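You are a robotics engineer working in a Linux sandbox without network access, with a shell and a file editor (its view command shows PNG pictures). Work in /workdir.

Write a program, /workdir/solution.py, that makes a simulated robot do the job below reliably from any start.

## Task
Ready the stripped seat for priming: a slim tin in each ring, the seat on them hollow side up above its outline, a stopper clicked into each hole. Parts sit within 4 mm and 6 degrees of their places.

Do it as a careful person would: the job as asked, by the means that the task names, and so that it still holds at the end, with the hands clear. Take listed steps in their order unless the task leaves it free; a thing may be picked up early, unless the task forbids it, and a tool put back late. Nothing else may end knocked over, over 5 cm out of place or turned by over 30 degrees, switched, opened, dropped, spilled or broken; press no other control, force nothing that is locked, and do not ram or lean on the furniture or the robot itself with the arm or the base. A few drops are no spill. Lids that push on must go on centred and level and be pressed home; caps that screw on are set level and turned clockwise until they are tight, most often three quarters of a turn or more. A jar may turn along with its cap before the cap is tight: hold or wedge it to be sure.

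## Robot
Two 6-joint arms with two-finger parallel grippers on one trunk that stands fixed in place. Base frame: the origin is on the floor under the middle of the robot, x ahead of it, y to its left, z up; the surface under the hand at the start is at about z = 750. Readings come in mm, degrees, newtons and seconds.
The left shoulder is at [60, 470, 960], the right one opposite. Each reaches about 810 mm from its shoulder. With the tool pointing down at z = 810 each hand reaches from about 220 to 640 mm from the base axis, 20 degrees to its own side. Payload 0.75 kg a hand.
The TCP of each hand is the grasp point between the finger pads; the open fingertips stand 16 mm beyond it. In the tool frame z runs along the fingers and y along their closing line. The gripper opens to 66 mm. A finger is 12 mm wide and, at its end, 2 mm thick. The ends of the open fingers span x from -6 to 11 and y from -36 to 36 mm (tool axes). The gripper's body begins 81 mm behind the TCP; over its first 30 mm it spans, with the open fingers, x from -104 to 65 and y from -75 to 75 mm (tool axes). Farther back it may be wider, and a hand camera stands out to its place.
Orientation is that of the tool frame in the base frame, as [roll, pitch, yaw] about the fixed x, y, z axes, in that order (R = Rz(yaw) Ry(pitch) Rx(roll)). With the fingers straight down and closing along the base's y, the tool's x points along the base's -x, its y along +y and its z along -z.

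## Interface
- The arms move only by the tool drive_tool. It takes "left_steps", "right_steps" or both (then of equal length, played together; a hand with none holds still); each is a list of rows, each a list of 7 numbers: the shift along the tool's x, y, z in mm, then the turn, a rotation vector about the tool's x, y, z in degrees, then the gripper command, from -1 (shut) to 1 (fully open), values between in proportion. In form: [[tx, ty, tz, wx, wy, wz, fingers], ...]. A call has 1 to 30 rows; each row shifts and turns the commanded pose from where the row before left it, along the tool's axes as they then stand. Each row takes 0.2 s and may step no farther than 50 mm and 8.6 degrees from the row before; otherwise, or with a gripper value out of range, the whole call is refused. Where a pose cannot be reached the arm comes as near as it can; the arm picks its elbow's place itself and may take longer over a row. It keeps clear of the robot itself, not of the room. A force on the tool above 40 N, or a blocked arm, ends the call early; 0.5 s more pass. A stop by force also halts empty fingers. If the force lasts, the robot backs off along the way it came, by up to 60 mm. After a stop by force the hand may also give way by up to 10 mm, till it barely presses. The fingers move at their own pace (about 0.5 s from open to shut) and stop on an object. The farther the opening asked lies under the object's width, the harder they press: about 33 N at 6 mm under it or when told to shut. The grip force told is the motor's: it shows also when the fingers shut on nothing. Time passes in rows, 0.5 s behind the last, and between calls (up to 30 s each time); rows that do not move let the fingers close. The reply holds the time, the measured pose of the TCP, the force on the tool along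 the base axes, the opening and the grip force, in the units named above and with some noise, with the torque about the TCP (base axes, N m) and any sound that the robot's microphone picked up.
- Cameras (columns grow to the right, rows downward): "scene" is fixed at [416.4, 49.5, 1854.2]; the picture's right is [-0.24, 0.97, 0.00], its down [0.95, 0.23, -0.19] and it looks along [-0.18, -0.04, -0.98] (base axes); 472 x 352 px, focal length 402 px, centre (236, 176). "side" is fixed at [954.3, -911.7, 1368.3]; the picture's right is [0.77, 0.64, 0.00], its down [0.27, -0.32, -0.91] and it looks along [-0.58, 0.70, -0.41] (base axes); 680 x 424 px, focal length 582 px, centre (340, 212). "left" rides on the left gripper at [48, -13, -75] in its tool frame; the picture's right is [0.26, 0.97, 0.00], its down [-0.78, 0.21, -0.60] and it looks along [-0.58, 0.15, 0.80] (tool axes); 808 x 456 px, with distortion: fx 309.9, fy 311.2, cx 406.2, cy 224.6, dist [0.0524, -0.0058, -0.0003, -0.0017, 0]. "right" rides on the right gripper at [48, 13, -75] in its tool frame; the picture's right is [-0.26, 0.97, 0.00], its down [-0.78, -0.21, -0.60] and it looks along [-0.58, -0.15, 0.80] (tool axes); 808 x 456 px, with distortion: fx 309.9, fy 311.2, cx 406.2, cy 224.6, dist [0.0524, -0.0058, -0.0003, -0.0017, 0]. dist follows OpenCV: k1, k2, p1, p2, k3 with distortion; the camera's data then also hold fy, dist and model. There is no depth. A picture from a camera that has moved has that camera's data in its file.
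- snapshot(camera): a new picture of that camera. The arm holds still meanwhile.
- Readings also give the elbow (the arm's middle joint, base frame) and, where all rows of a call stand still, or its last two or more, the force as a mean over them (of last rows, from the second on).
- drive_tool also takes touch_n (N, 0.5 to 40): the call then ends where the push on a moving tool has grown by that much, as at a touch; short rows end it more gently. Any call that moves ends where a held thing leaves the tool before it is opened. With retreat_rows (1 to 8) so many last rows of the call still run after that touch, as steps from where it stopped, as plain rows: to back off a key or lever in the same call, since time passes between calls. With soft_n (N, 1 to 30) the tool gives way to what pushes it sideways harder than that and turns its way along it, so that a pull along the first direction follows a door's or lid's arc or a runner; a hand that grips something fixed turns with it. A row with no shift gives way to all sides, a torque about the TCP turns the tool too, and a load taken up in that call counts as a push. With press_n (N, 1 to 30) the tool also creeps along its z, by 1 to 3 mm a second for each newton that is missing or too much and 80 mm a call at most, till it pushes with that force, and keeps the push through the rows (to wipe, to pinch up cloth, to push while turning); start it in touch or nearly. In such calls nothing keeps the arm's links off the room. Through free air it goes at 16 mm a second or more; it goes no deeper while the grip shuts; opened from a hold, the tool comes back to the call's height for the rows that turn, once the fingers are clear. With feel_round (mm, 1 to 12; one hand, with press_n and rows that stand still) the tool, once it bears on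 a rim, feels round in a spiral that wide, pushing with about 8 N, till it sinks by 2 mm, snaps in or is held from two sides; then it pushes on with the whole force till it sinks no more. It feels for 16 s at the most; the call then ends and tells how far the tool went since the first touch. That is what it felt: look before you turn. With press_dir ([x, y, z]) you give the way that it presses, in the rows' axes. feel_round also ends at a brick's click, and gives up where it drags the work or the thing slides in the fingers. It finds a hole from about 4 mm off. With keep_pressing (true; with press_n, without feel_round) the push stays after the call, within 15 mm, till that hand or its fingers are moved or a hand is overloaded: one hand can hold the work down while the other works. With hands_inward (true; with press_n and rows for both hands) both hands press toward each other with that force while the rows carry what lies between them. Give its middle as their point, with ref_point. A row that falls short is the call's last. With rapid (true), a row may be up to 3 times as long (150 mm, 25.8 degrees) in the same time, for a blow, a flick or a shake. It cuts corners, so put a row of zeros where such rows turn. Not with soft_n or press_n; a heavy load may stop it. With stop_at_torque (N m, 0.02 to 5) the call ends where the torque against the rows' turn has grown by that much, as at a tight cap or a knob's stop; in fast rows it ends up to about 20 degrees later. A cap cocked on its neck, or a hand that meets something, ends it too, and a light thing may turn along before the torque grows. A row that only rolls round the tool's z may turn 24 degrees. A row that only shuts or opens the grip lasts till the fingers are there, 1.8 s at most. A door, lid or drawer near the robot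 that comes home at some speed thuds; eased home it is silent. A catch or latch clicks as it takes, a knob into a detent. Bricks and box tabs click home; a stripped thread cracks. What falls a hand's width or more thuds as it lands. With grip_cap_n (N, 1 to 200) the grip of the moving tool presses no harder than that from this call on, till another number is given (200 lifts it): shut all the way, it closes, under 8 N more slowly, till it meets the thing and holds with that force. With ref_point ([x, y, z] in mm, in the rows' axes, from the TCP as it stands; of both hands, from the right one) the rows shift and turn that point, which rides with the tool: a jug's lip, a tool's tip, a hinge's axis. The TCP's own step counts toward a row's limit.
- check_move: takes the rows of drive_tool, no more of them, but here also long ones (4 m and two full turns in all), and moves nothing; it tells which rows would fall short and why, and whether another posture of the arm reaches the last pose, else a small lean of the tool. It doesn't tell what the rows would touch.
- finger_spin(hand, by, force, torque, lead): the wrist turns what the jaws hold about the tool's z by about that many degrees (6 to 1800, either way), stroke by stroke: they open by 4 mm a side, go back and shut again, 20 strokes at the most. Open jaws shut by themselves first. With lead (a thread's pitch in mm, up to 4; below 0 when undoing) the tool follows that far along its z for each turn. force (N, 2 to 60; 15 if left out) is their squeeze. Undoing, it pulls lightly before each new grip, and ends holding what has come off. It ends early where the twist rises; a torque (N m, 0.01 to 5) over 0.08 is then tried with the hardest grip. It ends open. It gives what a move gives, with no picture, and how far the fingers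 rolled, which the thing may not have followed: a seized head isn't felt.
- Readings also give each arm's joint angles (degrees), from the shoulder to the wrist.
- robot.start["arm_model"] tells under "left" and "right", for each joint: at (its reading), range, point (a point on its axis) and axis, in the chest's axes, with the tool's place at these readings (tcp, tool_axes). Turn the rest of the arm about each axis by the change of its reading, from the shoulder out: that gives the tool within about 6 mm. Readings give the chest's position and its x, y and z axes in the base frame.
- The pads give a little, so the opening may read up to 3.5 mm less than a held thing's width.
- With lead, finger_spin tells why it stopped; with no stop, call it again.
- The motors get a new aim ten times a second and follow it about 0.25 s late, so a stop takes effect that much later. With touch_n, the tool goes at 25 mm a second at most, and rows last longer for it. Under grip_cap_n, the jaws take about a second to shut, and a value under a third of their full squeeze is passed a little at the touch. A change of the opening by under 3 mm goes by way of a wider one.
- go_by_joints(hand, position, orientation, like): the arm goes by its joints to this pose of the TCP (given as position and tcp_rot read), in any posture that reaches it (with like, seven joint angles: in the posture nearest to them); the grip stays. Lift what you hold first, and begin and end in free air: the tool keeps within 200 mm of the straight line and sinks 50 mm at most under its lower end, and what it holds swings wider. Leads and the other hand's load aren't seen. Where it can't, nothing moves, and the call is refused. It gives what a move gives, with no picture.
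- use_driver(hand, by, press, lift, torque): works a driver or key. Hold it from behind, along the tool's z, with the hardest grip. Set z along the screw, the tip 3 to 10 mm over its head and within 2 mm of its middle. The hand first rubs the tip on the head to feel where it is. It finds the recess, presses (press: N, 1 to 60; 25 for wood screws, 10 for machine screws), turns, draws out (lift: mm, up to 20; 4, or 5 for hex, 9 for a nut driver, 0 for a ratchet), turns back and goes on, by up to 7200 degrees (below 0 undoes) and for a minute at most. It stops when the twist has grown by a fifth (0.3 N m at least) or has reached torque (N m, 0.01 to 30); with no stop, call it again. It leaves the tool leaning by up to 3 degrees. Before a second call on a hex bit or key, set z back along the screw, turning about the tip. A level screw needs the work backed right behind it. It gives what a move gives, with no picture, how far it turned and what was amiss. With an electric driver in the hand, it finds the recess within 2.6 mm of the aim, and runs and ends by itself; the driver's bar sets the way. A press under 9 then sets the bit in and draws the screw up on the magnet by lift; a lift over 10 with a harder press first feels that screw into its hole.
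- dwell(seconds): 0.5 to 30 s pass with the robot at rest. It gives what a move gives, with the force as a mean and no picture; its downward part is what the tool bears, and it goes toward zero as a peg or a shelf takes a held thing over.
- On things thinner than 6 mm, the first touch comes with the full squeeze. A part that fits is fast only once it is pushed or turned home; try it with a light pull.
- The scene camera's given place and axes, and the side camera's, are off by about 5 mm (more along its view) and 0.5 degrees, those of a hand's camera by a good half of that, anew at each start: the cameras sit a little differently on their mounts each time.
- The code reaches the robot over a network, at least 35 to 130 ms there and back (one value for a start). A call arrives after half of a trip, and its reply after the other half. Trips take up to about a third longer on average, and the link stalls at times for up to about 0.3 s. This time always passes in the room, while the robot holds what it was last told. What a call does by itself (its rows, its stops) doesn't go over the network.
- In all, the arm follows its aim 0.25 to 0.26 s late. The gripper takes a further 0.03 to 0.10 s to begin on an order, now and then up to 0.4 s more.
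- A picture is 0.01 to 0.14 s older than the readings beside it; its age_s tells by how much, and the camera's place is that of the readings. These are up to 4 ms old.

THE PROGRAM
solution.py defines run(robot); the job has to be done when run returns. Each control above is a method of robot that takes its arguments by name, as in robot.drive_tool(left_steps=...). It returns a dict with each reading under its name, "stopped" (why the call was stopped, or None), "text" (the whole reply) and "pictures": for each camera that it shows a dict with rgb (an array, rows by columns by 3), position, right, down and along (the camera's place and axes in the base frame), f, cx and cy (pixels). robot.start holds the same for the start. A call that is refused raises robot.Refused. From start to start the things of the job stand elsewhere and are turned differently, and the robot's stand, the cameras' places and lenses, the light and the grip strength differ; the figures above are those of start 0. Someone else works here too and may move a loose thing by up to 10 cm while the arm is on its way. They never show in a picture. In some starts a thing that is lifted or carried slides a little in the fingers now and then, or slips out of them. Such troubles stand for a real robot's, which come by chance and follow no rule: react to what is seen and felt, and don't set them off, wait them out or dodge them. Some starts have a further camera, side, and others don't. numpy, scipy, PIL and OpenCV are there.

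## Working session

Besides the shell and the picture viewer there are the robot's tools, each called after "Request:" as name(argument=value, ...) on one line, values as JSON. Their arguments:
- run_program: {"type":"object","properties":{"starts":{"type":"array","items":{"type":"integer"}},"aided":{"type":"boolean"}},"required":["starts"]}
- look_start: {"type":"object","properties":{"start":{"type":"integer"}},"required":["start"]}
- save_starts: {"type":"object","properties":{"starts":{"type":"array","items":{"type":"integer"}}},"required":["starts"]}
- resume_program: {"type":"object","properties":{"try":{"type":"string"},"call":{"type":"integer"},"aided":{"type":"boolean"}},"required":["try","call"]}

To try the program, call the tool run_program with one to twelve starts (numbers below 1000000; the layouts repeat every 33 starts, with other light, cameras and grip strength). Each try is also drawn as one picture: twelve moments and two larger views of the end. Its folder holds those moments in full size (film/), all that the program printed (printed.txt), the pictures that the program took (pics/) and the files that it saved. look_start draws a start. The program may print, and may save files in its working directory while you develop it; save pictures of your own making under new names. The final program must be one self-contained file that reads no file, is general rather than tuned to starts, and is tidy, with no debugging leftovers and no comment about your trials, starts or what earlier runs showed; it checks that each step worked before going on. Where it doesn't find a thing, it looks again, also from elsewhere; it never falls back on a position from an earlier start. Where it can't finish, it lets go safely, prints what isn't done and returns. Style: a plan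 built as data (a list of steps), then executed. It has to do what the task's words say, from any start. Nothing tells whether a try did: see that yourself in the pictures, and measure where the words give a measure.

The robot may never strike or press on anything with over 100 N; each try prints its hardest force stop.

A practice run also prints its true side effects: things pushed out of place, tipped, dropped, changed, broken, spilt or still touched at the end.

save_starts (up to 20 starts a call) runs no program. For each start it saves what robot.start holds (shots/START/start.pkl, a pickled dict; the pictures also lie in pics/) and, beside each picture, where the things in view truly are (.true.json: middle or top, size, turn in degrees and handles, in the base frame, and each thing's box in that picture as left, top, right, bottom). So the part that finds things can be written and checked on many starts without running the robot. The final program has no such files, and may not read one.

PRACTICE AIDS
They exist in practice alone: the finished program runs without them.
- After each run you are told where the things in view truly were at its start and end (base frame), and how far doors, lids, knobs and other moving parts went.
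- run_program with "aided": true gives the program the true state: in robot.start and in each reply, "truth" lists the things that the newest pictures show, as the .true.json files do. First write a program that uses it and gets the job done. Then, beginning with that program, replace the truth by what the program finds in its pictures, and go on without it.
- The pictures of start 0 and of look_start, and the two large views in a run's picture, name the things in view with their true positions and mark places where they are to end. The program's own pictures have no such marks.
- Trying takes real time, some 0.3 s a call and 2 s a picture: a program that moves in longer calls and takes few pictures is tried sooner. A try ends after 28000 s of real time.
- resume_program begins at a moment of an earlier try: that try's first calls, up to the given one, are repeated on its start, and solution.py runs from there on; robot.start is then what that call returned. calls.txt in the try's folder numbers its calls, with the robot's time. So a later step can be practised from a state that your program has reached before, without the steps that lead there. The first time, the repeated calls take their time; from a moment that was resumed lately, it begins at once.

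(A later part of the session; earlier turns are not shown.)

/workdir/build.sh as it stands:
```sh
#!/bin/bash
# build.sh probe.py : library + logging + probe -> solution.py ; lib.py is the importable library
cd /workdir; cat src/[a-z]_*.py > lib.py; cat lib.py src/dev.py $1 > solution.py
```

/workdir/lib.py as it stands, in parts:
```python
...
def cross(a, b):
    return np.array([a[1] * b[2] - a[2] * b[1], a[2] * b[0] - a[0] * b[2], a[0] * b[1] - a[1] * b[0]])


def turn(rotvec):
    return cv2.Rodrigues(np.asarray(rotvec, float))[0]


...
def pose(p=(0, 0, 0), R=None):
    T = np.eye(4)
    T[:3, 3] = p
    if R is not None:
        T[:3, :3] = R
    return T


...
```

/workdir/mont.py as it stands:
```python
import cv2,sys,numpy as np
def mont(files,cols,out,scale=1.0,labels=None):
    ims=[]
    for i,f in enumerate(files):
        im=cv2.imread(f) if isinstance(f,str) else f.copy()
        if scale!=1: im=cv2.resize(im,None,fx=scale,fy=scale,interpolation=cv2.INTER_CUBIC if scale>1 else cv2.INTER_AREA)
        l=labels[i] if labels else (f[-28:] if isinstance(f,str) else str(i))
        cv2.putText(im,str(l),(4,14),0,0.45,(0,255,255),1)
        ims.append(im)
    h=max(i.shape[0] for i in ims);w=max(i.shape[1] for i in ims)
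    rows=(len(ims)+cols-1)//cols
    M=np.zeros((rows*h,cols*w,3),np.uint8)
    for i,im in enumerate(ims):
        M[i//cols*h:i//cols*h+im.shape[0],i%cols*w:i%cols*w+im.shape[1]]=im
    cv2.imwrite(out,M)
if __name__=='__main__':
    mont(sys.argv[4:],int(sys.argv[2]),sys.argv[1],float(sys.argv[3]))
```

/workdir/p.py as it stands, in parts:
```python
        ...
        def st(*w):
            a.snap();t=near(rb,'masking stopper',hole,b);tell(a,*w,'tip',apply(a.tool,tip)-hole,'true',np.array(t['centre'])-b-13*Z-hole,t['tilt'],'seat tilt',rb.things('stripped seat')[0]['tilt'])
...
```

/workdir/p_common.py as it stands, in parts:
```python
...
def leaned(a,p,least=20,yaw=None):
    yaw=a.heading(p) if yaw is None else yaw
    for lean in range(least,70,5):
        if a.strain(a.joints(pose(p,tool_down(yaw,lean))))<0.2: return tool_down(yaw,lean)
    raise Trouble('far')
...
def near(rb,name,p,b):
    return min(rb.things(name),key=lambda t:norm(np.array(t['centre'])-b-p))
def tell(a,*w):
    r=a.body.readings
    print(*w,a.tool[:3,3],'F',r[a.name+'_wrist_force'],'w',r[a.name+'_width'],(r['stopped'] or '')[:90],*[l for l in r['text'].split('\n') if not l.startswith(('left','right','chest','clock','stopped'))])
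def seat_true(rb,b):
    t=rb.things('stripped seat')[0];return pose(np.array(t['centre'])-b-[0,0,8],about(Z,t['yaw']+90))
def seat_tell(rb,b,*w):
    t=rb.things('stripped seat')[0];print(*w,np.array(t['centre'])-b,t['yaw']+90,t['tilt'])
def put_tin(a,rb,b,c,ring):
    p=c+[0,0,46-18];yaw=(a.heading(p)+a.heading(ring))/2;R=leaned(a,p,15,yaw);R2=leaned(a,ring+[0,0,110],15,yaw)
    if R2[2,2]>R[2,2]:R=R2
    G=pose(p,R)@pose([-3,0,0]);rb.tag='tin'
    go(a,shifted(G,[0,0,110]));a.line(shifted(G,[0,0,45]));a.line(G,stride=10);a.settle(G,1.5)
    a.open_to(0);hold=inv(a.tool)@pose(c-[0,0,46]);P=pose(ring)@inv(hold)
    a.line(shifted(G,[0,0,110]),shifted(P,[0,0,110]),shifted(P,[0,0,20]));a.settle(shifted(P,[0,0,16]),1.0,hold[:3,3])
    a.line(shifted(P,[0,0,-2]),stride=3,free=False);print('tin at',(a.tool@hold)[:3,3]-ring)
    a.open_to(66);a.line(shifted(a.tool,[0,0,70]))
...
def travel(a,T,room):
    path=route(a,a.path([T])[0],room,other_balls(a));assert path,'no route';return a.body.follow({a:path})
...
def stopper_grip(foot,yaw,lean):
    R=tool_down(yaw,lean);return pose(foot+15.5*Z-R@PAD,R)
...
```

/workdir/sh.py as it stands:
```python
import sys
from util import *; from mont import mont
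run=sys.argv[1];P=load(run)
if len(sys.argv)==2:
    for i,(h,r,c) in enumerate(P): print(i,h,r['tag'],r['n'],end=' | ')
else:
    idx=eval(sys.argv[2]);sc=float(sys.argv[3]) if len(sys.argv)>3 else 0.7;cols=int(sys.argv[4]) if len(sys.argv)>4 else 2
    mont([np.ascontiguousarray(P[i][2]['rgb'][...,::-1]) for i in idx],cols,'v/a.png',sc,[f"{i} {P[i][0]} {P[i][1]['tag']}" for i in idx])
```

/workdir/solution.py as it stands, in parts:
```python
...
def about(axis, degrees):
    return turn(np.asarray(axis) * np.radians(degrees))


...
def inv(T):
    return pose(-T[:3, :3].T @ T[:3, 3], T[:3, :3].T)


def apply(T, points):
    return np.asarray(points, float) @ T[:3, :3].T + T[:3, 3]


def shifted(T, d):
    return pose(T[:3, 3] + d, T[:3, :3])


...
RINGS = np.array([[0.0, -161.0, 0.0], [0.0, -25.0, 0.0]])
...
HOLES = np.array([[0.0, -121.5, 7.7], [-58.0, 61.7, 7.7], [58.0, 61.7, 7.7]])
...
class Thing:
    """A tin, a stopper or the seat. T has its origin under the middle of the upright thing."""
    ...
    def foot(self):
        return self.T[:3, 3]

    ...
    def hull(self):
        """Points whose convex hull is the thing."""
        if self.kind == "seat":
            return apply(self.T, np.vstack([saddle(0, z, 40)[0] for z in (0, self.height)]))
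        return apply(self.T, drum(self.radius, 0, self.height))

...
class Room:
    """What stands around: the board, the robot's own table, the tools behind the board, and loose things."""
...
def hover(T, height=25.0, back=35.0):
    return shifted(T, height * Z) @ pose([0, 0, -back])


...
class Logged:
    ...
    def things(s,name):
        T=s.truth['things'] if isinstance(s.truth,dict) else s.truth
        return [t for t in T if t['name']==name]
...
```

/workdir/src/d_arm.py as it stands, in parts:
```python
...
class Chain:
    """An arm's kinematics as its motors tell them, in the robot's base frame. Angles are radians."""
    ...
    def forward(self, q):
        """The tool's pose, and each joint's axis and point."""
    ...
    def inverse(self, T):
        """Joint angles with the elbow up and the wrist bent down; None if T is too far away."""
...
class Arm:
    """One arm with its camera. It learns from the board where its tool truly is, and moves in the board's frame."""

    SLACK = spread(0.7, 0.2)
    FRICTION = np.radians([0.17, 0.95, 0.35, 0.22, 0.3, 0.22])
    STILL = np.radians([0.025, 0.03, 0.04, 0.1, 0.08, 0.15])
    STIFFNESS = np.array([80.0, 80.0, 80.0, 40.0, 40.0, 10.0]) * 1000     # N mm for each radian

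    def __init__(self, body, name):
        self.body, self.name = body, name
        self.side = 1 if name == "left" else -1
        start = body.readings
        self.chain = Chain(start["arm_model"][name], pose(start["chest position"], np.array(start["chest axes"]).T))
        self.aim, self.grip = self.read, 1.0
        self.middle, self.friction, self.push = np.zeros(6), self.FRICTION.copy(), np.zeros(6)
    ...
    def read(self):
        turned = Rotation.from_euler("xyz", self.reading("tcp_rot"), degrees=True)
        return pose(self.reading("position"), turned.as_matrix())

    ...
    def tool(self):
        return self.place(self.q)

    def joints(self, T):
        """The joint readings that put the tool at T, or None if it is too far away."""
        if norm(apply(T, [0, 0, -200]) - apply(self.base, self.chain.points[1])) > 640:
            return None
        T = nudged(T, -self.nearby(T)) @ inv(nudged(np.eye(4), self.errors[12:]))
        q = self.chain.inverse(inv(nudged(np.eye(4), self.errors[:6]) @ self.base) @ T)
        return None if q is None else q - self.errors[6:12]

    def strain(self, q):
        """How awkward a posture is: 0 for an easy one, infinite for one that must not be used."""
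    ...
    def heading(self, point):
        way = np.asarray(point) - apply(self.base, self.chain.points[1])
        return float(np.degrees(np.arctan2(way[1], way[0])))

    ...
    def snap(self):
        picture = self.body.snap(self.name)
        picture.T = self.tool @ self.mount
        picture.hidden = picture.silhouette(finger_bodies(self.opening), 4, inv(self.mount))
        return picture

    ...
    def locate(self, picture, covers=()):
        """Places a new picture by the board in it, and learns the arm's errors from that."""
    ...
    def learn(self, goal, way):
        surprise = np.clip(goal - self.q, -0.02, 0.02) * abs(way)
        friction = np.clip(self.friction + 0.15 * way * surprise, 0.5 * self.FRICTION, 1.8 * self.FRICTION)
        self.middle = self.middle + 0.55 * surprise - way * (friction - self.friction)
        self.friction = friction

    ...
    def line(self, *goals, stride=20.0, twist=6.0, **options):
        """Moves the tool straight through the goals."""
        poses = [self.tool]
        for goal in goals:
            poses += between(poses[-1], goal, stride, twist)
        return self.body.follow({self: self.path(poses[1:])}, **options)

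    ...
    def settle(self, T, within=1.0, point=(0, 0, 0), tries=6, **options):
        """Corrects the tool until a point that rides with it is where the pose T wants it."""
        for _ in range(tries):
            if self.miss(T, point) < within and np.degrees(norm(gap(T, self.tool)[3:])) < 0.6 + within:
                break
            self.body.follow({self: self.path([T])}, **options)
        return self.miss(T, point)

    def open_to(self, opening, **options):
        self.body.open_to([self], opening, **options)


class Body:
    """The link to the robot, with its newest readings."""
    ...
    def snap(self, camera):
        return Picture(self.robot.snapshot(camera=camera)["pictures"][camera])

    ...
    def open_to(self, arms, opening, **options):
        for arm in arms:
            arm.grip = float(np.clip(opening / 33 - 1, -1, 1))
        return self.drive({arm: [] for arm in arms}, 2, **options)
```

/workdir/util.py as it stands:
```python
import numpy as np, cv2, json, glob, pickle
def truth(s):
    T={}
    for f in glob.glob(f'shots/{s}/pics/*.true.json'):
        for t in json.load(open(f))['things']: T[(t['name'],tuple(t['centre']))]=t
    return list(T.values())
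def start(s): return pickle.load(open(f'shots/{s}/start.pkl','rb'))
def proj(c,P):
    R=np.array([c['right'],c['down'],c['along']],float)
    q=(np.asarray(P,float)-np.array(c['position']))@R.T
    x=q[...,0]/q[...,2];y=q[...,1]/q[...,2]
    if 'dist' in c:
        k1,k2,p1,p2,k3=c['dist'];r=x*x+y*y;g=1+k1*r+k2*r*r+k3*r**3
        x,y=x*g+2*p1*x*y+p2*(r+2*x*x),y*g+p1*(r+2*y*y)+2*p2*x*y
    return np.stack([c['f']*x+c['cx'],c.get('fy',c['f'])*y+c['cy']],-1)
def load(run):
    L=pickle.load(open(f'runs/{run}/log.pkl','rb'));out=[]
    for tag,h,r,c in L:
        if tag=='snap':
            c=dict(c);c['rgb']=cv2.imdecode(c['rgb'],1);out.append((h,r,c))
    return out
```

Request:
run_program(starts=[3], aided=true)

```text
start 3: the program crashed; ended at 16 s after 11 calls; force stops 0; side effects: slim tin is still touched; picture: runs/013_start3/film.png
truly, at the start (base frame, mm): stripped seat middle [422.0, 327.0, 767.0], turned -90.0 degrees; slim tin middle [468.0, -134.0, 805.0], turned -117.0 degrees; slim tin middle [416.0, -329.0, 805.0], turned -136.0 degrees; masking stopper middle [347.0, -382.0, 763.0], turned 57.0 degrees; masking stopper middle [304.0, -64.0, 763.0], turned -131.0 degrees; masking stopper middle [483.0, -197.0, 772.0], turned 118.0 degrees; spraying board middle [422.0, 70.0, 759.0], turned -90.0 degrees; wire brush middle [572.0, -95.0, 770.0], turned -90.0 degrees; sanding block middle [595.0, 100.0, 765.0], turned -86.0 degrees; cordless drill gear slider middle [730.0, 42.0, 988.0], slid to 0.0 (shut 0.0, open 14.0); cordless drill wire brush middle [730.0, -113.0, 952.0], turned to 0.0 degrees (shut 0.0, open 360.0); cotton rag middle [626.0, 267.0, 756.0], its own corners [[670.0, 307.0, 753.0], [721.0, 207.0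, 753.0], [568.0, 169.0, 753.0], [535.0, 333.0, 753.0]], 94% lying open
truly, at the end (base frame, mm): stripped seat middle [422.0, 327.0, 767.0], turned -90.0 degrees; slim tin middle [468.0, -134.0, 805.0], turned -117.0 degrees; slim tin middle [416.0, -329.0, 805.0], turned -136.0 degrees; masking stopper middle [347.0, -382.0, 763.0], turned 57.0 degrees; masking stopper middle [304.0, -64.0, 763.0], turned -131.0 degrees; masking stopper middle [483.0, -197.0, 772.0], turned 118.0 degrees; wire brush middle [572.0, -95.0, 770.0], turned -90.0 degrees; flat screwdriver middle [625.0, -100.0, 765.0], turned 92.0 degrees; spraying board middle [422.0, 70.0, 759.0], turned -90.0 degrees; hub cap middle [625.0, -300.0, 782.0], turned -70.0 degrees; tricycle wheel middle [625.0, -300.0, 765.0], turned -70.0 degrees; sanding block middle [595.0, 100.0, 765.0], turned -86.0 degrees; cordless drill wire brush middle [730.0, -113.0, 952.0], turned to 0.0 degrees (shut 0.0, open 360.0); cordless drill trigger middle [730.0, 27.0, 904.0], slid to -0.0 (shut 0.0, open 9.0); cordless drill middle [730.0, 32.0, 896.0], turned -90.0 degrees; lid middle [760.0, -285.0, 869.0], turned -85.0 degrees
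truly, parts that move: cordless drill gear slider slides from 0 (shut) to 14 (open) mm: 0 at the start, 0 to 0 on the way, 0 at the end; cordless drill wire brush turns from 0 (shut) to 360 (open) degrees: 0 at the start, 0 to 0 on the way, 0 at the end; cordless drill trigger slides from 0 (shut) to 9 (open) mm: -0 at the start, -0 to -0 on the way, -0 at the end; cordless drill reversing slider slides from 0 (shut) to 6 (open) mm: 0 at the start, 0 to 0 on the way, 0 at the end
Traceback (most recent call last):
  File "solution.py", line 1044, in run
    try: main(robot)
         ~~~~^^^^^^^
  File "solution.py", line 1123, in main
    tins_job(rb,body,b);park(L,b);body.snap('scene')
    ~~~~~~~~^^^^^^^^^^^
  File "solution.py", line 1118, in tins_job
    put_tin(R,rb,b,tins[1],RINGS[1]);put_tin(R,rb,b,tins[0],RINGS[0])
    ~~~~~~~^^^^^^^^^^^^^^^^^^^^^^^^^
  File "solution.py", line 1069, in put_tin
    a.line(shifted(G,[0,0,110]),shifted(P,[0,0,110]),shifted(P,[0,0,20]));a.settle(shifted(P,[0,0,16]),1.0,hold[:3,3])
    ~~~~~~^^^^^^^^^^^^^^^^^^^^^^^^^^^^^^^^^^^^^^^^^^^^^^^^^^^^^^^^^^^^^^^
  File "solution.py", line 616, in line
    return self.body.follow({self: self.path(poses[1:])}, **options)
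                                   ~~~~~~~~~^^^^^^^^^^^
  File "solution.py", line 608, in path
    raise Trouble(f"the {self.name} arm does not reach that far")
<run_path>.Trouble: the right arm does not reach that far
```

```bash
cd /workdir && python - <<'E'
s=open('p_common.py').read()
s=s.replace("R2=leaned(a,ring+[0,0,110],15,yaw)","R2=leaned(a,ring+[0,0,175],15,yaw)")
open('p_common.py','w').write(s)
E
cat p_common.py p6.py > p.py; ./build.sh p.py
```

```text
(no output)
```

Request:
run_program(starts=[3], aided=true)

```text
start 3: the program ran to its end; ended at 229 s after 189 calls; force stops 0; side effects: none; picture: runs/014_start3/film.png
truly, at the start (base frame, mm): stripped seat middle [422.0, 327.0, 767.0], turned -90.0 degrees; slim tin middle [468.0, -134.0, 805.0], turned -117.0 degrees; slim tin middle [416.0, -329.0, 805.0], turned -136.0 degrees; masking stopper middle [347.0, -382.0, 763.0], turned 57.0 degrees; masking stopper middle [304.0, -64.0, 763.0], turned -131.0 degrees; masking stopper middle [483.0, -197.0, 772.0], turned 118.0 degrees; spraying board middle [422.0, 70.0, 759.0], turned -90.0 degrees; wire brush middle [572.0, -95.0, 770.0], turned -90.0 degrees; sanding block middle [595.0, 100.0, 765.0], turned -86.0 degrees; cordless drill gear slider middle [730.0, 42.0, 988.0], slid to 0.0 (shut 0.0, open 14.0); cordless drill wire brush middle [730.0, -113.0, 952.0], turned to 0.0 degrees (shut 0.0, open 360.0); cotton rag middle [626.0, 267.0, 756.0], its own corners [[670.0, 307.0, 753.0], [721.0, 207.0, 753.0], [568.0, 169.0, 753.0], [535.0, 333.0, 753.0]], 94% lying open
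truly, at the end (base frame, mm): stripped seat middle [411.0, -15.0, 859.0], turned -96.0 degrees; slim tin middle [423.0, 44.0, 805.0], turned -125.0 degrees; slim tin middle [422.0, -92.0, 805.0], turned -136.0 degrees; masking stopper middle [398.0, -135.0, 868.0], turned 80.0 degrees; masking stopper middle [304.0, -64.0, 763.0], turned -131.0 degrees; masking stopper middle [342.0, 40.0, 860.0], turned 130.0 degrees; spraying board middle [422.0, 70.0, 759.0], turned -90.0 degrees; sanding block middle [595.0, 100.0, 765.0], turned -86.0 degrees; wire brush middle [572.0, -95.0, 770.0], turned -90.0 degrees; flat screwdriver middle [625.0, -100.0, 765.0], turned 92.0 degrees; cordless drill middle [730.0, 32.0, 896.0], turned -90.0 degrees; cordless drill trigger middle [730.0, 27.0, 904.0], slid to -0.0 (shut 0.0, open 9.0); cordless drill reversing slider middle [733.0, 51.0, 908.0], slid to 0.0 (shut 0.0, open 6.0); cotton rag middle [626.0, 267.0, 756.0], its own corners [[670.0, 307.0, 753.0], [721.0, 207.0, 753.0], [568.0, 169.0, 753.0], [535.0, 333.0, 753.0]], 94% lying open; cordless drill gear slider middle [730.0, 42.0, 988.0], slid to 0.0 (shut 0.0, open 14.0); battery pack middle [730.0, 60.0, 778.0], turned -90.0 degrees
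truly, parts that move: cordless drill gear slider slides from 0 (shut) to 14 (open) mm: 0 at the start, 0 to 0 on the way, 0 at the end; cordless drill wire brush turns from 0 (shut) to 360 (open) degrees: 0 at the start, 0 to 0 on the way, 0 at the end; cordless drill trigger slides from 0 (shut) to 9 (open) mm: -0 at the start, -0 to -0 on the way, -0 at the end; cordless drill reversing slider slides from 0 (shut) to 6 (open) mm: 0 at the start, 0 to 0 on the way, 0 at the end
tin at [3.1  4.19 9.56]
tin at [2.73 2.23 9.28]
dragged [6.07 3.88 0.   0.   0.   2.  ]
pinch [ 11.04 151.39] [ 23.55 233.56  18.37] F [-2.8, 0.7, 1.7] w 3.5 
pinch [  -5.07 -151.78] [-108.93  -39.78   18.75] F [4.5, 10.7, 0.2] w 3.5 
lift [ 30.67 234.87  54.23] F [3.1, 0.5, -6.9] w 2.9 
lift [-107.27  -36.28   54.65] F [-0.1, 2.4, -6.5] w 3.5 
seat [-41.  99.  44.] -25.0 1
over [ 3.83 -0.15  8.51 -0.04 -0.44  0.44] [ 11.75  68.11 118.84] F [6.0, -3.9, 9.0] w 2.9 
over [ 0.43  2.19 10.9   0.43 -0.18 -0.55] [  -7.01 -233.08  120.49] F [-1.4, -0.8, 2.2] w 3.0 
seat [ -1. -84. 110.] -2.0 1
down [-2.57 -0.06 -0.11 -0.34  0.34 -0.02] [  6.79  68.22 109.3 ] F [0.7, 0.2, 13.8] w 3.6 
down [-1.66  2.01 -0.15  0.27  0.04 -0.41] [  -8.66 -233.22  109.9 ] F [0.0, 2.6, 18.3] w 3.0 
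placed [ -4. -83. 100.] -1.0 0
calls 105
shut [ -73.74 -451.19   15.18] F [0.1, 0.5, 0.2] w 11.8 
above tip [ 2.51 -4.35  4.43] true [ 2.12 -4.52  6.3 ] 1 seat tilt 0 [  -3.13 -207.19  128.3 ] F [-4.6, -5.1, -1.0] w 11.8 
down tip [ 3.02 -2.2  -2.52] true [ 3.12 -2.52 -0.7 ] 1 seat tilt 0 [  -2.65 -205.09  121.35] F [-0.8, -1.2, 5.4] w 11.8 
push 3 tip [ 3.58 -1.72 -2.79] true [ 3.12 -1.52 -0.7 ] 1 seat tilt 0 [  -2.08 -204.81  121.1 ] F [-2.7, -3.1, 15.7] w 11.8 
push 6 tip [ 3.78 -1.74 -3.5 ] true [ 3.12 -1.52 -1.7 ] 1 seat tilt 1 [  -1.97 -204.85  120.39] F [2.6, 0.7, 27.9] w 11.9 
push 10 tip [ 0.7  -6.06 -6.49] true [ 0.12 -6.52 -2.7 ] 4 seat tilt 4 [  -4.79 -208.77  117.37] F [4.0, 0.1, 31.2] w 12.3 
let go tip [ 2.47 -4.9  28.13] true [-0.88 -0.52 -3.7 ] 0 seat tilt 0 [  -3.14 -207.52  151.99] F [-1.5, -0.4, -4.9] w 30.1 
seat [ -1. -84. 100.] -3.0 0
shut [  59.94 -266.83   20.85] F [1.4, -2.5, 11.7] w 12.1 
above tip [ 0.47 -0.8   5.79] true [-0.09 -1.7   5.3 ] 2 seat tilt 0 [-61.46 -21.4  126.34] F [-1.4, -2.7, -3.8] w 12.0 
down tip [ 0.63 -0.33 -0.73] true [-0.09 -1.7  -0.7 ] 1 seat tilt 0 [-61.49 -21.03 119.81] F [-1.2, -1.8, 4.9] w 12.0 
push 3 tip [ -2.18  -2.15 -15.06] true [ -3.09  -2.7  -15.7 ] 3 seat tilt 23 [-63.84 -22.5  105.5 ] F [-5.9, -7.2, 1.5] w 12.0 
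let go tip [-0.21  0.94 23.05] true [-19.09  -9.7  -11.7 ] 92 seat tilt 0 [-62.07 -19.62 143.61] F [-0.9, -2.1, -4.2] w 30.4 
seat [-11. -85. 100.] -6.0 0
```

```bash
cd /workdir && cat > k4.py <<'E'
from rp import *
import sys
L=pickle.load(open(f'runs/{sys.argv[1]}/log.pkl','rb'));st=L[0][2];h=sys.argv[2];n0,n1=int(sys.argv[3]),int(sys.argv[4])
np.set_printoptions(formatter={'float':lambda x:'%5.2f'%x})
ch=Chain(st['arm_model'][h],pose(st['chest position'],np.array(st['chest axes']).T))
rd=lambda r:pose(r[h+'_position'],Rotation.from_euler('xyz',r[h+'_tcp_rot'],degrees=True).as_matrix())
aim=rd(st);keys=set()
for name,kw,r,c in L[1:-1]:
    if name!='drive_tool':continue
    keys|=set(r)
    for l in r['text'].split('\n'):
        if not l.startswith(('left','right','chest','clock')):print(r['n'],l)
    if h+'_steps' not in kw:continue
    for row in kw[h+'_steps']:aim=aim@pose(row[:3],turn(np.radians(row[3:6])))
    if r['stopped']:aim=rd(r)
    if n0<=r['n']<=n1:
        q=ch.inverse(rd(r));qa=ch.inverse(aim);T,ax,pt=ch.forward(q);F=np.array(r[h+'_wrist_force']);M=np.array(r[h+'_wrist_torque'])
        tau=np.array([a@(np.cross((T[:3,3]-p)/1000,F)+M) for a,p in zip(ax,pt)])
        print(r['n'],len(kw[h+'_steps']),T[:3,3],'q-aim',np.degrees(q-qa),'tau',tau,'F',F.round())
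print(keys,np.degrees(q))
E
python k4.py 014_start3 right 122 150
```

```text
123 2 [346.58 -377.50 774.99] q-aim [-0.52  0.80  0.59 21.77 -0.42 -22.13] tau [ 0.10  0.07  0.02  0.04  0.11  0.03] F [ 0.00  0.00  0.00]
124 2 [348.38 -379.91 816.29] q-aim [-0.09  0.72  0.61  3.00 -0.55 -2.98] tau [-0.46  1.60  1.70 -0.00  0.53  0.03] F [-1.00 -2.00 -5.00]
126 12 [424.01 -142.44 924.28] q-aim [ 0.04 -0.65 -0.53  0.07  0.35  0.18] tau [-0.03 -1.65 -1.58 -0.14 -0.38 -0.03] F [ 1.00  1.00  4.00]
128 6 [422.91 -142.04 892.88] q-aim [ 0.26 -0.88 -0.14 -0.18  0.11  0.07] tau [ 0.33 -1.11 -1.20  0.00 -0.32 -0.01] F [ 1.00  2.00  2.00]
129 1 [423.21 -141.04 889.48] q-aim [ 0.25 -0.80  0.89 -0.46  0.05  0.52] tau [-0.20  0.31  1.94 -0.05  1.26 -0.03] F [-4.00 -4.00  1.00]
130 1 [422.81 -139.24 889.58] q-aim [ 0.18 -0.68  0.74 -0.07 -0.47  0.48] tau [ 0.14  0.80  2.43  0.06  1.17 -0.04] F [-5.00 -4.00 -1.00]
131 1 [419.31 -139.84 887.29] q-aim [-0.05  1.02 -0.15 -0.08  0.00  0.23] tau [ 0.39 -0.34 -2.41 -0.03 -1.30 -0.03] F [ 5.00  6.00 -0.00]
132 1 [419.81 -138.54 888.59] q-aim [ 0.28  1.10  0.73 -0.59  0.51  0.51] tau [-0.33  2.11  1.79 -0.10  0.61 -0.06] F [-0.00 -1.00 -4.00]
133 1 [418.91 -136.93 889.19] q-aim [ 0.20  0.97  0.01 -0.08  0.07  0.30] tau [ 0.33  0.02 -2.06  0.03 -1.26 -0.00] F [ 5.00  6.00 -1.00]
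134 1 [417.01 -135.93 889.09] q-aim [-0.04 -0.83  1.09 -0.06 -0.49  0.12] tau [-0.28  0.82  2.46 -0.07  1.21 -0.01] F [-5.00 -5.00 -1.00]
137 6 [417.41 -133.73 882.09] q-aim [ 0.02 -0.93 -0.33 -0.46  0.57  0.31] tau [-0.16 -2.29 -1.05 -0.11  0.14 -0.02] F [-1.00 -1.00  5.00]
139 4 [417.91 -133.43 881.79] q-aim [ 0.14 -2.04 -0.91  0.09 -0.11 -0.08] tau [-0.21 -7.52 -3.92 -0.12 -0.45  0.01] F [-3.00 -3.00 16.00]
141 4 [418.01 -133.43 881.09] q-aim [-0.10 -3.10 -1.40 -0.14 -0.80  0.14] tau [-0.64 -13.96 -10.05 -0.38 -2.44  0.01] F [ 3.00  1.00 28.00]
143 4 [415.31 -137.43 878.09] q-aim [-0.13 -4.52 -1.93 -0.43 -1.10  0.10] tau [-1.32 -15.70 -11.42 -0.60 -2.88  0.03] F [ 4.00  0.00 31.00]
145 3 [414.81 -134.13 879.49] q-aim [ 0.17 -1.00  0.18 -0.29 -0.29  0.42] tau [-0.48 -2.40 -1.15 -0.14 -0.18 -0.01] F [-1.00 -2.00  5.00]
146 2 [414.91 -134.23 879.49] q-aim [ 0.12 -1.00  0.18 -0.16 -0.29  0.37] tau [-0.00 -0.03  0.46 -0.00  0.18  0.01] F [-1.00 -1.00  0.00]
147 2 [417.21 -136.63 912.89] q-aim [ 0.04  1.29  0.78  0.49 -0.24 -0.70] tau [ 0.34  2.30  1.93  0.20  0.41  0.04] F [-2.00 -0.00 -5.00]
149 2 [417.61 -136.63 914.59] q-aim [ 0.01  1.12  0.75  0.51 -0.24 -0.74] tau [ 0.12  2.10  1.22  0.07  0.02 -0.02] F [ 0.00  1.00 -5.00]
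150 8 [470.60 -202.23 860.09] q-aim [ 0.32 -0.99 -0.41  0.41  0.76 -0.07] tau [ 0.38 -0.81 -1.10  0.05 -0.37 -0.03] F [ 1.00  2.00  2.00]
{'chest position', 'truth', 'chest axes', 'left_elbow', 'right_tcp_rot', 'left_wrist_force', 'right_position', 'n', "right joints allow a turn about the tool's z of", 'right_mean force', 'tag', 'right_width', 'left_width', 'right_wrist_force', 'left_tcp_rot', 'clock', 'right_finger_force', 'right_joint angles', "left joints allow a turn about the tool's z of", 'left_mean force', 'left_finger_force', 'right_wrist_torque', 'left_wrist_torque', 'left_position', 'right_elbow', 'left_joint angles', 'stopped', 'text'} [33.90 22.92 100.51 -3.20 36.60  4.21]
```

```bash
cd /workdir && cat > again.py <<'E'
"""again.py RUN [file]: replays a logged run offline against a program (as long as it makes the same calls)."""
import sys,pickle,json,glob,cv2,numpy as np,runpy,os
class End(BaseException): pass
class Again:
    class Refused(Exception): pass
    def __init__(s,run,stop=10**9):
        s.L=pickle.load(open(f'/workdir/runs/{run}/log.pkl','rb'));s.start=dict(s.L[0][2]);s.start['pictures']={};s.i=0;s.stop=stop
        for f in glob.glob(f'/workdir/runs/{run}/pics/000_*.png'):
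            c=json.load(open(f[:-4]+'.json'));c['rgb']=cv2.imread(f)[...,::-1].copy();s.start['pictures'][f.split('000_')[-1][:-4]]=c
    def __getattr__(s,name):
        def f(**kw):
            s.i+=1;e=s.L[s.i]
            if e[0]=='extra' or s.i>s.stop or (e[0]!=name and not(e[0]=='snap' and name=='snapshot' and e[1]==kw['camera'])):raise End(f'diverged at {s.i}: {name} vs {e[0]}')
            if e[0]=='snap':
                c=dict(e[3]);c['rgb']=cv2.imdecode(c['rgb'],1);return {'pictures':{e[1]:c},'truth':e[2].get('truth')}
            return {**e[2],'pictures':{}}
        return f
def load_program(path):
    g={'__name__':'prog'};exec(compile(open(path).read(),path,'exec'),g);g['save']=lambda *a:None;return g
E
cat > t5.py <<'E'
from again import *
g=load_program('runs/014_start3/solution.py');R=Again('014_start3');A=g['Arm'];old=A.learn
def learn(s,goal,way):
    e=goal-s.q;old(s,goal,way)
    if 106<R.i<136:print(R.i,'err',np.degrees(e),'mid',np.degrees(s.middle),'q',np.degrees(s.q).round(),'loc',g['dg'](s.local)[:3])
A.learn=learn;g['print']=lambda *a:None
g['run'](R)
E
python t5.py
```

```text
107 err [-0.75 -0.04  0.15 -0.51  0.11 -0.56] mid [-0.16  0.07  0.24 -0.18 -0.02 -0.  ] q [ 19.  -7. 147.  -3.  20.   5.] loc [-0.07  0.16 -0.17]
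109 err [ 0.24 -0.53 -0.37 -3.09  0.26  3.42] mid [-0.06 -0.14  0.06 -0.78  0.08  0.46] q [ 18.   7. 146.  -2.   8.   3.] loc [-0.15  0.1   0.21]
110 err [ 0.01  0.47  0.02 -1.6  -0.05  1.65] mid [-0.06  0.05  0.07 -1.41  0.06  1.06] q [ 18.   6. 146.  -4.   8.   4.] loc [-0.15  0.1   0.21]
111 err [-0.08 -0.42  0.09 -1.28 -0.41  1.05] mid [-0.06 -0.12  0.07 -2.04  0.06  1.64] q [ 18.   7. 146.  -4.   9.   5.] loc [-0.15  0.1   0.21]
112 err [ 0.12  0.49 -0.14 -2.42 -0.19  2.74] mid [-0.01  0.08  0.01 -2.67 -0.02  2.27] q [ 18.   6. 146.  -3.   8.   3.] loc [-0.15  0.1   0.21]
113 err [-0.09 -0.28 -0.12 -0.55  0.23  0.5 ] mid [-0.05 -0.04 -0.03 -2.97  0.08  2.54] q [ 18.   6. 146.  -5.   8.   6.] loc [-0.15  0.1   0.21]
114 err [ 0.    0.25 -0.02 -0.83  0.11  1.15] mid [-0.05  0.07 -0.04 -3.43  0.12  3.17] q [ 18.   6. 146.  -4.   8.   5.] loc [-0.15  0.1   0.21]
115 err [ 0.11 -0.14  0.13 -0.84 -0.23  0.8 ] mid [-0.05  0.01 -0.04 -3.89  0.03  3.61] q [ 18.   6. 146.  -4.   8.   5.] loc [-0.15  0.1   0.21]
117 err [  0.11  -0.61  -0.06 -12.32   0.33  12.36] mid [-0.   -0.24 -0.07 -4.52  0.16  4.24] q [ 18.  13. 146.  -5.   2.   6.] loc [-0.15  0.1   0.21]
118 err [  0.08   0.3    0.23 -13.29  -0.13  13.75] mid [ 0.03 -0.12  0.03 -5.15  0.11  4.87] q [ 18.  12. 146.  -4.   2.   5.] loc [-0.15  0.1   0.21]
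119 err [  0.14   0.06  -0.16 -14.62   0.1   15.23] mid [ 0.09 -0.09 -0.04 -5.78  0.15  5.5 ] q [ 18.  12. 146.  -3.   2.   3.] loc [-0.15  0.1   0.21]
120 err [  0.15  -0.04  -0.08 -13.76   0.02  14.57] mid [ 0.15 -0.11 -0.07 -6.41  0.16  6.13] q [ 18.  12. 146.  -4.   2.   4.] loc [-0.15  0.1   0.21]
121 err [  0.23  -0.01  -0.06 -14.82   0.01  15.56] mid [ 0.24 -0.12 -0.1  -7.04  0.16  6.76] q [ 18.  12. 146.  -3.   2.   3.] loc [-0.15  0.1   0.21]
124 err [-0.39  0.27  0.06  4.45  0.18 -4.18] mid [ 0.08 -0.01 -0.07 -6.58  0.23  6.3 ] q [ 19.   2. 145.  -9.  12.   9.] loc [-0.15  0.1   0.21]
126 err [-0.3  -0.17  0.02  6.29 -0.33 -6.26] mid [-0.04 -0.08 -0.06 -6.12  0.1   5.84] q [45. 17. 96. -9. 47.  9.] loc [-0.15  0.1   0.21]
128 err [-0.08  0.16 -0.37  5.91  0.1  -5.52] mid [-0.07 -0.01 -0.21 -5.49  0.13  5.21] q [44. 20. 99. -8. 41.  8.] loc [-0.15  0.1   0.21]
129 err [-0.03 -0.01 -0.17  5.55  0.09 -5.34] mid [-0.08 -0.02 -0.28 -4.86  0.17  4.58] q [44. 20. 99. -8. 41.  8.] loc [-0.15  0.1   0.21]
130 err [ 0.06 -0.12  0.08  4.54  0.04 -4.66] mid [-0.06 -0.02 -0.25 -4.23  0.19  3.95] q [44. 20. 99. -7. 41.  7.] loc [-0.15  0.1   0.21]
131 err [-0.03 -0.17 -0.14  3.92 -0.47 -3.78] mid [-0.07 -0.09 -0.3  -3.6   0.19  3.32] q [44. 20. 99. -6. 42.  6.] loc [-0.15  0.1   0.21]
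132 err [-0.06 -0.16  0.08  3.79 -0.43 -3.43] mid [-0.1  -0.15 -0.27 -2.97  0.02  2.69] q [44. 20. 99. -6. 42.  6.] loc [-0.15  0.1   0.21]
133 err [ 0.05  0.06 -0.25  2.66  0.25 -2.6 ] mid [-0.08 -0.13 -0.37 -2.34  0.12  2.06] q [44. 20. 99. -5. 41.  5.] loc [-0.15  0.1   0.21]
134 err [-0.02  0.09 -0.26  2.    0.08 -1.78] mid [-0.08 -0.09 -0.48 -1.71  0.15  1.43] q [44. 20. 99. -4. 41.  4.] loc [-0.15  0.1   0.21]
```

```bash
cd /workdir
python - <<'E'
s=open('src/d_arm.py').read()
s=s.replace("STIFFNESS = np.array([80.0, 80.0, 80.0, 40.0, 40.0, 10.0]) * 1000 ","STIFFNESS = np.array([300.0, 310.0, 370.0, 100.0, 100.0, 100.0]) * 1000 ")
s=s.replace('''        surprise = np.clip(goal - self.q, -0.02, 0.02) * abs(way)
''','''        surprise = np.clip(goal - self.q, -0.015, 0.015) * abs(way)
        surprise[[3, 5]] *= min(1.0, 2 * np.sin(goal[4]) ** 2)
''')
s=s.replace("self.middle = self.middle + 0.55 * surprise - way * (friction - self.friction)","self.middle = np.clip(self.middle + 0.55 * surprise - way * (friction - self.friction), -0.02, 0.02)")
open('src/d_arm.py','w').write(s)
E
cat > state.py <<'E'
import sys,base64,zlib
from again import *
run,n=sys.argv[1],int(sys.argv[2]);g=load_program(f'runs/{run}/solution.py');R=Again(run,n);B=[];old=g['Body'].drive;snap={}
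def keep(b):
    snap['arms']=[{k:(v.copy() if hasattr(v,'copy') else v) for k,v in vars(a).items() if k not in('body','chain')} for a in b.arms]
oc=g['Body'].call
def drive(s,*a,**k):
    r=old(s,*a,**k);keep(s);return r
g['Body'].drive=drive;g['print']=lambda *a:None
try:g['run'](R)
except End as e:print(e,file=sys.stderr)
st=dict(R.L[0][2]);last=[e for e in R.L[1:n+1] if e[0]=='drive_tool'][-1][2]
pics={h:{**R.start['pictures'][h],'rgb':np.zeros((8,8,3),np.uint8)} for h in('left','right')}
blob=base64.b64encode(zlib.compress(pickle.dumps((st,last,pics,snap['arms'])))).decode()
print(f'''
def resume(robot):
    import base64,zlib
    st,last,pics,arms=pickle.loads(zlib.decompress(base64.b64decode("{blob}")))
    robot.start={{**st,**last,'pictures':pics,'truth':st['truth']}}
    rb=Logged(robot);body=Body(rb)
    for a,s in zip(body.arms,arms):vars(a).update(s)
    return rb,body,*body.arms,np.array(rb.things('spraying board')[0]['centre'])
''')
E
python state.py 014_start3 105 > st14.py; sed -n 100,108p runs/014_start3/calls.txt | cut -c1-150
cat >> p_common.py <<'E'
def get_stopper(a,rb,b,room,s,lean,yaw):
    G=stopper_grip(s.foot,yaw,lean);rb.tag='stopper'
    a.open_to(30);travel(a,hover(G,35,40),room);a.locate(a.snap(),[t.hull() for t in room.things])
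    a.line(shifted(G,25*Z));a.settle(shifted(G,25*Z),1.0);a.snap();a.line(G,stride=5);a.settle(G,0.8);a.open_to(0)
    hold=inv(a.tool)@s.T;a.line(shifted(G,40*Z));a.snap();room.things.remove(s);return hold
def best_yaw(a,foot,lean):
    return min(range(-180,180,15),key=lambda y:a.strain(a.joints(stopper_grip(foot,y,lean)))+abs(y-a.heading(foot))/300)
E
cat > p7.py <<'E'
def main(robot):
    rb,body,L,R,b=resume(robot)
    stoppers=[Thing('stopper',pose(np.array(t['centre'])-b-13*Z)) for t in rb.things('masking stopper')]
    body.snap('scene');seat=Thing('seat',seat_true(rb,b));a=R
    room=Room(pose(-b),[Thing('tin',pose(r)) for r in RINGS]+stoppers+[seat])
    s=min(stoppers,key=lambda s:s.foot[1]);hole=apply(seat.T,HOLES[0]);lean=10;y0=best_yaw(a,s.foot,lean)
    hold=get_stopper(a,rb,b,room,s,lean,y0)
    P=pose(hole,about(Z,a.heading(hole)-y0))@inv(hold);rb.tag='insert';tip=hold[:3,3]
    travel(a,shifted(P,40*Z),room);a.locate(a.snap(),[t.hull() for t in room.things]);a.line(shifted(P,8*Z),stride=6);print(a.settle(shifted(P,5*Z),0.8,tip))
    def st(*w,snap=True):
        if snap:a.snap()
        t=near(rb,'masking stopper',hole,b);tell(a,*w,'tip',apply(a.tool,tip)-hole,'true',np.array(t['centre'])-b-13*Z-hole,t['tilt'],'seat tilt',rb.things('stripped seat')[0]['tilt'])
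    st('above');a.line(shifted(P,-1*Z),stride=2,free=False);st('down')
    body.drive({a:[]},5,press_n=20,feel_round=4,press_dir=[float(v) for v in a.tool[:3,:3].T@-Z]);print(body.readings['text']);st('felt');seat_tell(rb,b,'seat')
    a.aim=a.read;a.open_to(30);a.line(shifted(a.tool,35*Z));st('let go');seat_tell(rb,b,'seat')
E
cat p_common.py st14.py p7.py > p.py; ./build.sh p.py; python -c "import solution"
```

```text
100 149.9 s drive_tool
101 150.0 s snapshot
102 151.4 s drive_tool
103 151.5 s snapshot
104 152.5 s drive_tool
105 156.4 s drive_tool
106 157.6 s drive_tool
107 159.9 s drive_tool
108 160.0 s snapshotdiverged at 106: drive_tool vs drive_tool
```

Request:
resume_program(try="014_start3", call=105, aided=true)

```text
start 3: the program ran to its end; ended at 200 s after 39 calls; force stops 0; side effects: none; picture: runs/015_start3/film.png
truly, at the start (base frame, mm): stripped seat middle [422.0, 327.0, 767.0], turned -90.0 degrees; slim tin middle [468.0, -134.0, 805.0], turned -117.0 degrees; slim tin middle [416.0, -329.0, 805.0], turned -136.0 degrees; masking stopper middle [347.0, -382.0, 763.0], turned 57.0 degrees; masking stopper middle [304.0, -64.0, 763.0], turned -131.0 degrees; masking stopper middle [483.0, -197.0, 772.0], turned 118.0 degrees; spraying board middle [422.0, 70.0, 759.0], turned -90.0 degrees; wire brush middle [572.0, -95.0, 770.0], turned -90.0 degrees; sanding block middle [595.0, 100.0, 765.0], turned -86.0 degrees; cordless drill gear slider middle [730.0, 42.0, 988.0], slid to 0.0 (shut 0.0, open 14.0); cordless drill wire brush middle [730.0, -113.0, 952.0], turned to 0.0 degrees (shut 0.0, open 360.0); cotton rag middle [626.0, 267.0, 756.0], its own corners [[670.0, 307.0, 753.0], [721.0, 207.0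, 753.0], [568.0, 169.0, 753.0], [535.0, 333.0, 753.0]], 94% lying open
truly, at the end (base frame, mm): stripped seat middle [424.0, -4.0, 859.0], turned -94.0 degrees; slim tin middle [423.0, 44.0, 805.0], turned -125.0 degrees; slim tin middle [422.0, -94.0, 805.0], turned -138.0 degrees; masking stopper middle [415.0, -126.0, 868.0], turned 161.0 degrees; masking stopper middle [304.0, -64.0, 763.0], turned -131.0 degrees; masking stopper middle [483.0, -197.0, 772.0], turned 118.0 degrees; wire brush middle [572.0, -95.0, 770.0], turned -90.0 degrees; spraying board middle [422.0, 70.0, 759.0], turned -90.0 degrees; flat screwdriver middle [625.0, -100.0, 765.0], turned 92.0 degrees; hub cap middle [625.0, -300.0, 782.0], turned -70.0 degrees; tricycle wheel middle [625.0, -300.0, 765.0], turned -70.0 degrees; cordless drill wire brush middle [730.0, -113.0, 952.0], turned to 0.0 degrees (shut 0.0, open 360.0); sanding block middle [595.0, 100.0, 765.0], turned -86.0 degrees; cordless drill trigger middle [730.0, 27.0, 904.0], slid to -0.0 (shut 0.0, open 9.0); cordless drill middle [730.0, 32.0, 896.0], turned -90.0 degrees; cordless drill reversing slider middle [733.0, 51.0, 908.0], slid to 0.0 (shut 0.0, open 6.0)
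truly, parts that move: cordless drill gear slider slides from 0 (shut) to 14 (open) mm: 0 at the start, 0 to 0 on the way, 0 at the end; cordless drill wire brush turns from 0 (shut) to 360 (open) degrees: 0 at the start, 0 to 0 on the way, 0 at the end; cordless drill trigger slides from 0 (shut) to 9 (open) mm: -0 at the start, -0 to -0 on the way, -0 at the end; cordless drill reversing slider slides from 0 (shut) to 6 (open) mm: 0 at the start, 0 to 0 on the way, 0 at the end
2.1865387235778355
above tip [ 0.83 -0.51  3.04] true [ 2.12 -4.52  6.3 ] 1 seat tilt 0 [  -2.76 -205.59  124.46] F [5.8, 7.1, 0.3] w 12.2 
down tip [ 0.17  0.79 -0.39] true [ 1.12 -2.52  3.3 ] 1 seat tilt 0 [  -3.39 -204.51  121.02] F [-0.2, 2.0, 3.0] w 12.2 
clock: 196.7
left_position: [316.5, 561.3, 1038.8]
left_tcp_rot: [177.4, 1.4, -177.4]
left_wrist_force: [1.6, 0.3, 1.1]
left_mean force: [2.1, 0.57, 0.39]
left_wrist_torque: [-0.01, 0.03, 0.02]
left_width: 22.4
left_finger_force: 0.1
left_joint angles: [-18.0, -17.6, 0.0, 112.5, -2.2, 83.1, -15.2]
left_elbow: [26.7, 458.9, 1265.0]
right_position: [416.7, -125.5, 878.7]
right_tcp_rot: [-178.2, 10.9, -138.2]
right_wrist_force: [-9.9, -5.9, 9.5]
right_mean force: [0.99, 0.45, 10.26]
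right_wrist_torque: [-0.01, -0.03, 0.01]
right_width: 12.2
right_finger_force: 26.6
right_joint angles: [45.0, 26.5, 0.0, 88.6, -2.9, 54.3, 4.8]
right_elbow: [190.2, -336.9, 1199.6]
right joints allow a turn about the tool's z of: [170.0, -180.0]
the right tool went since the first touch: [-1.9, 9.1, 0.0]
chest position: [-0.3, -0.1, 959.8]
chest axes: [[1.0, 0.0, 0.0002], [0.0, 1.0, 0.0], [-0.0002, 0.0, 1.0]]
felt tip [-0.83 10.51 -4.03] true [ 0.12  6.48 -0.7 ] 0 seat tilt 0 [  -4.45 -195.    117.38] F [-9.9, -5.9, 9.5] w 12.2  the right tool went since the first touch: [-1.9, 9.1, 0.0]
seat [  2. -74. 100.] -4.0 0
let go tip [ 2.01  8.53 16.04] true [-0.88  8.48 -3.7 ] 0 seat tilt 0 [  -1.21 -196.52  137.42] F [-1.8, 0.0, -4.0] w 30.4 
seat [  2. -74. 100.] -4.0 0
```

```bash
cd /workdir && python sh.py 015_start3; python sh.py 015_start3 "[1,2,3,4,5,6,7,8]" 0.8
```

```text
0 scene  1 | 1 right stopper 4 | 2 right stopper 12 | 3 right stopper 22 | 4 right insert 24 | 5 right insert 32 | 6 right insert 34 | 7 right insert 36 | 8 right insert 39 | 
```

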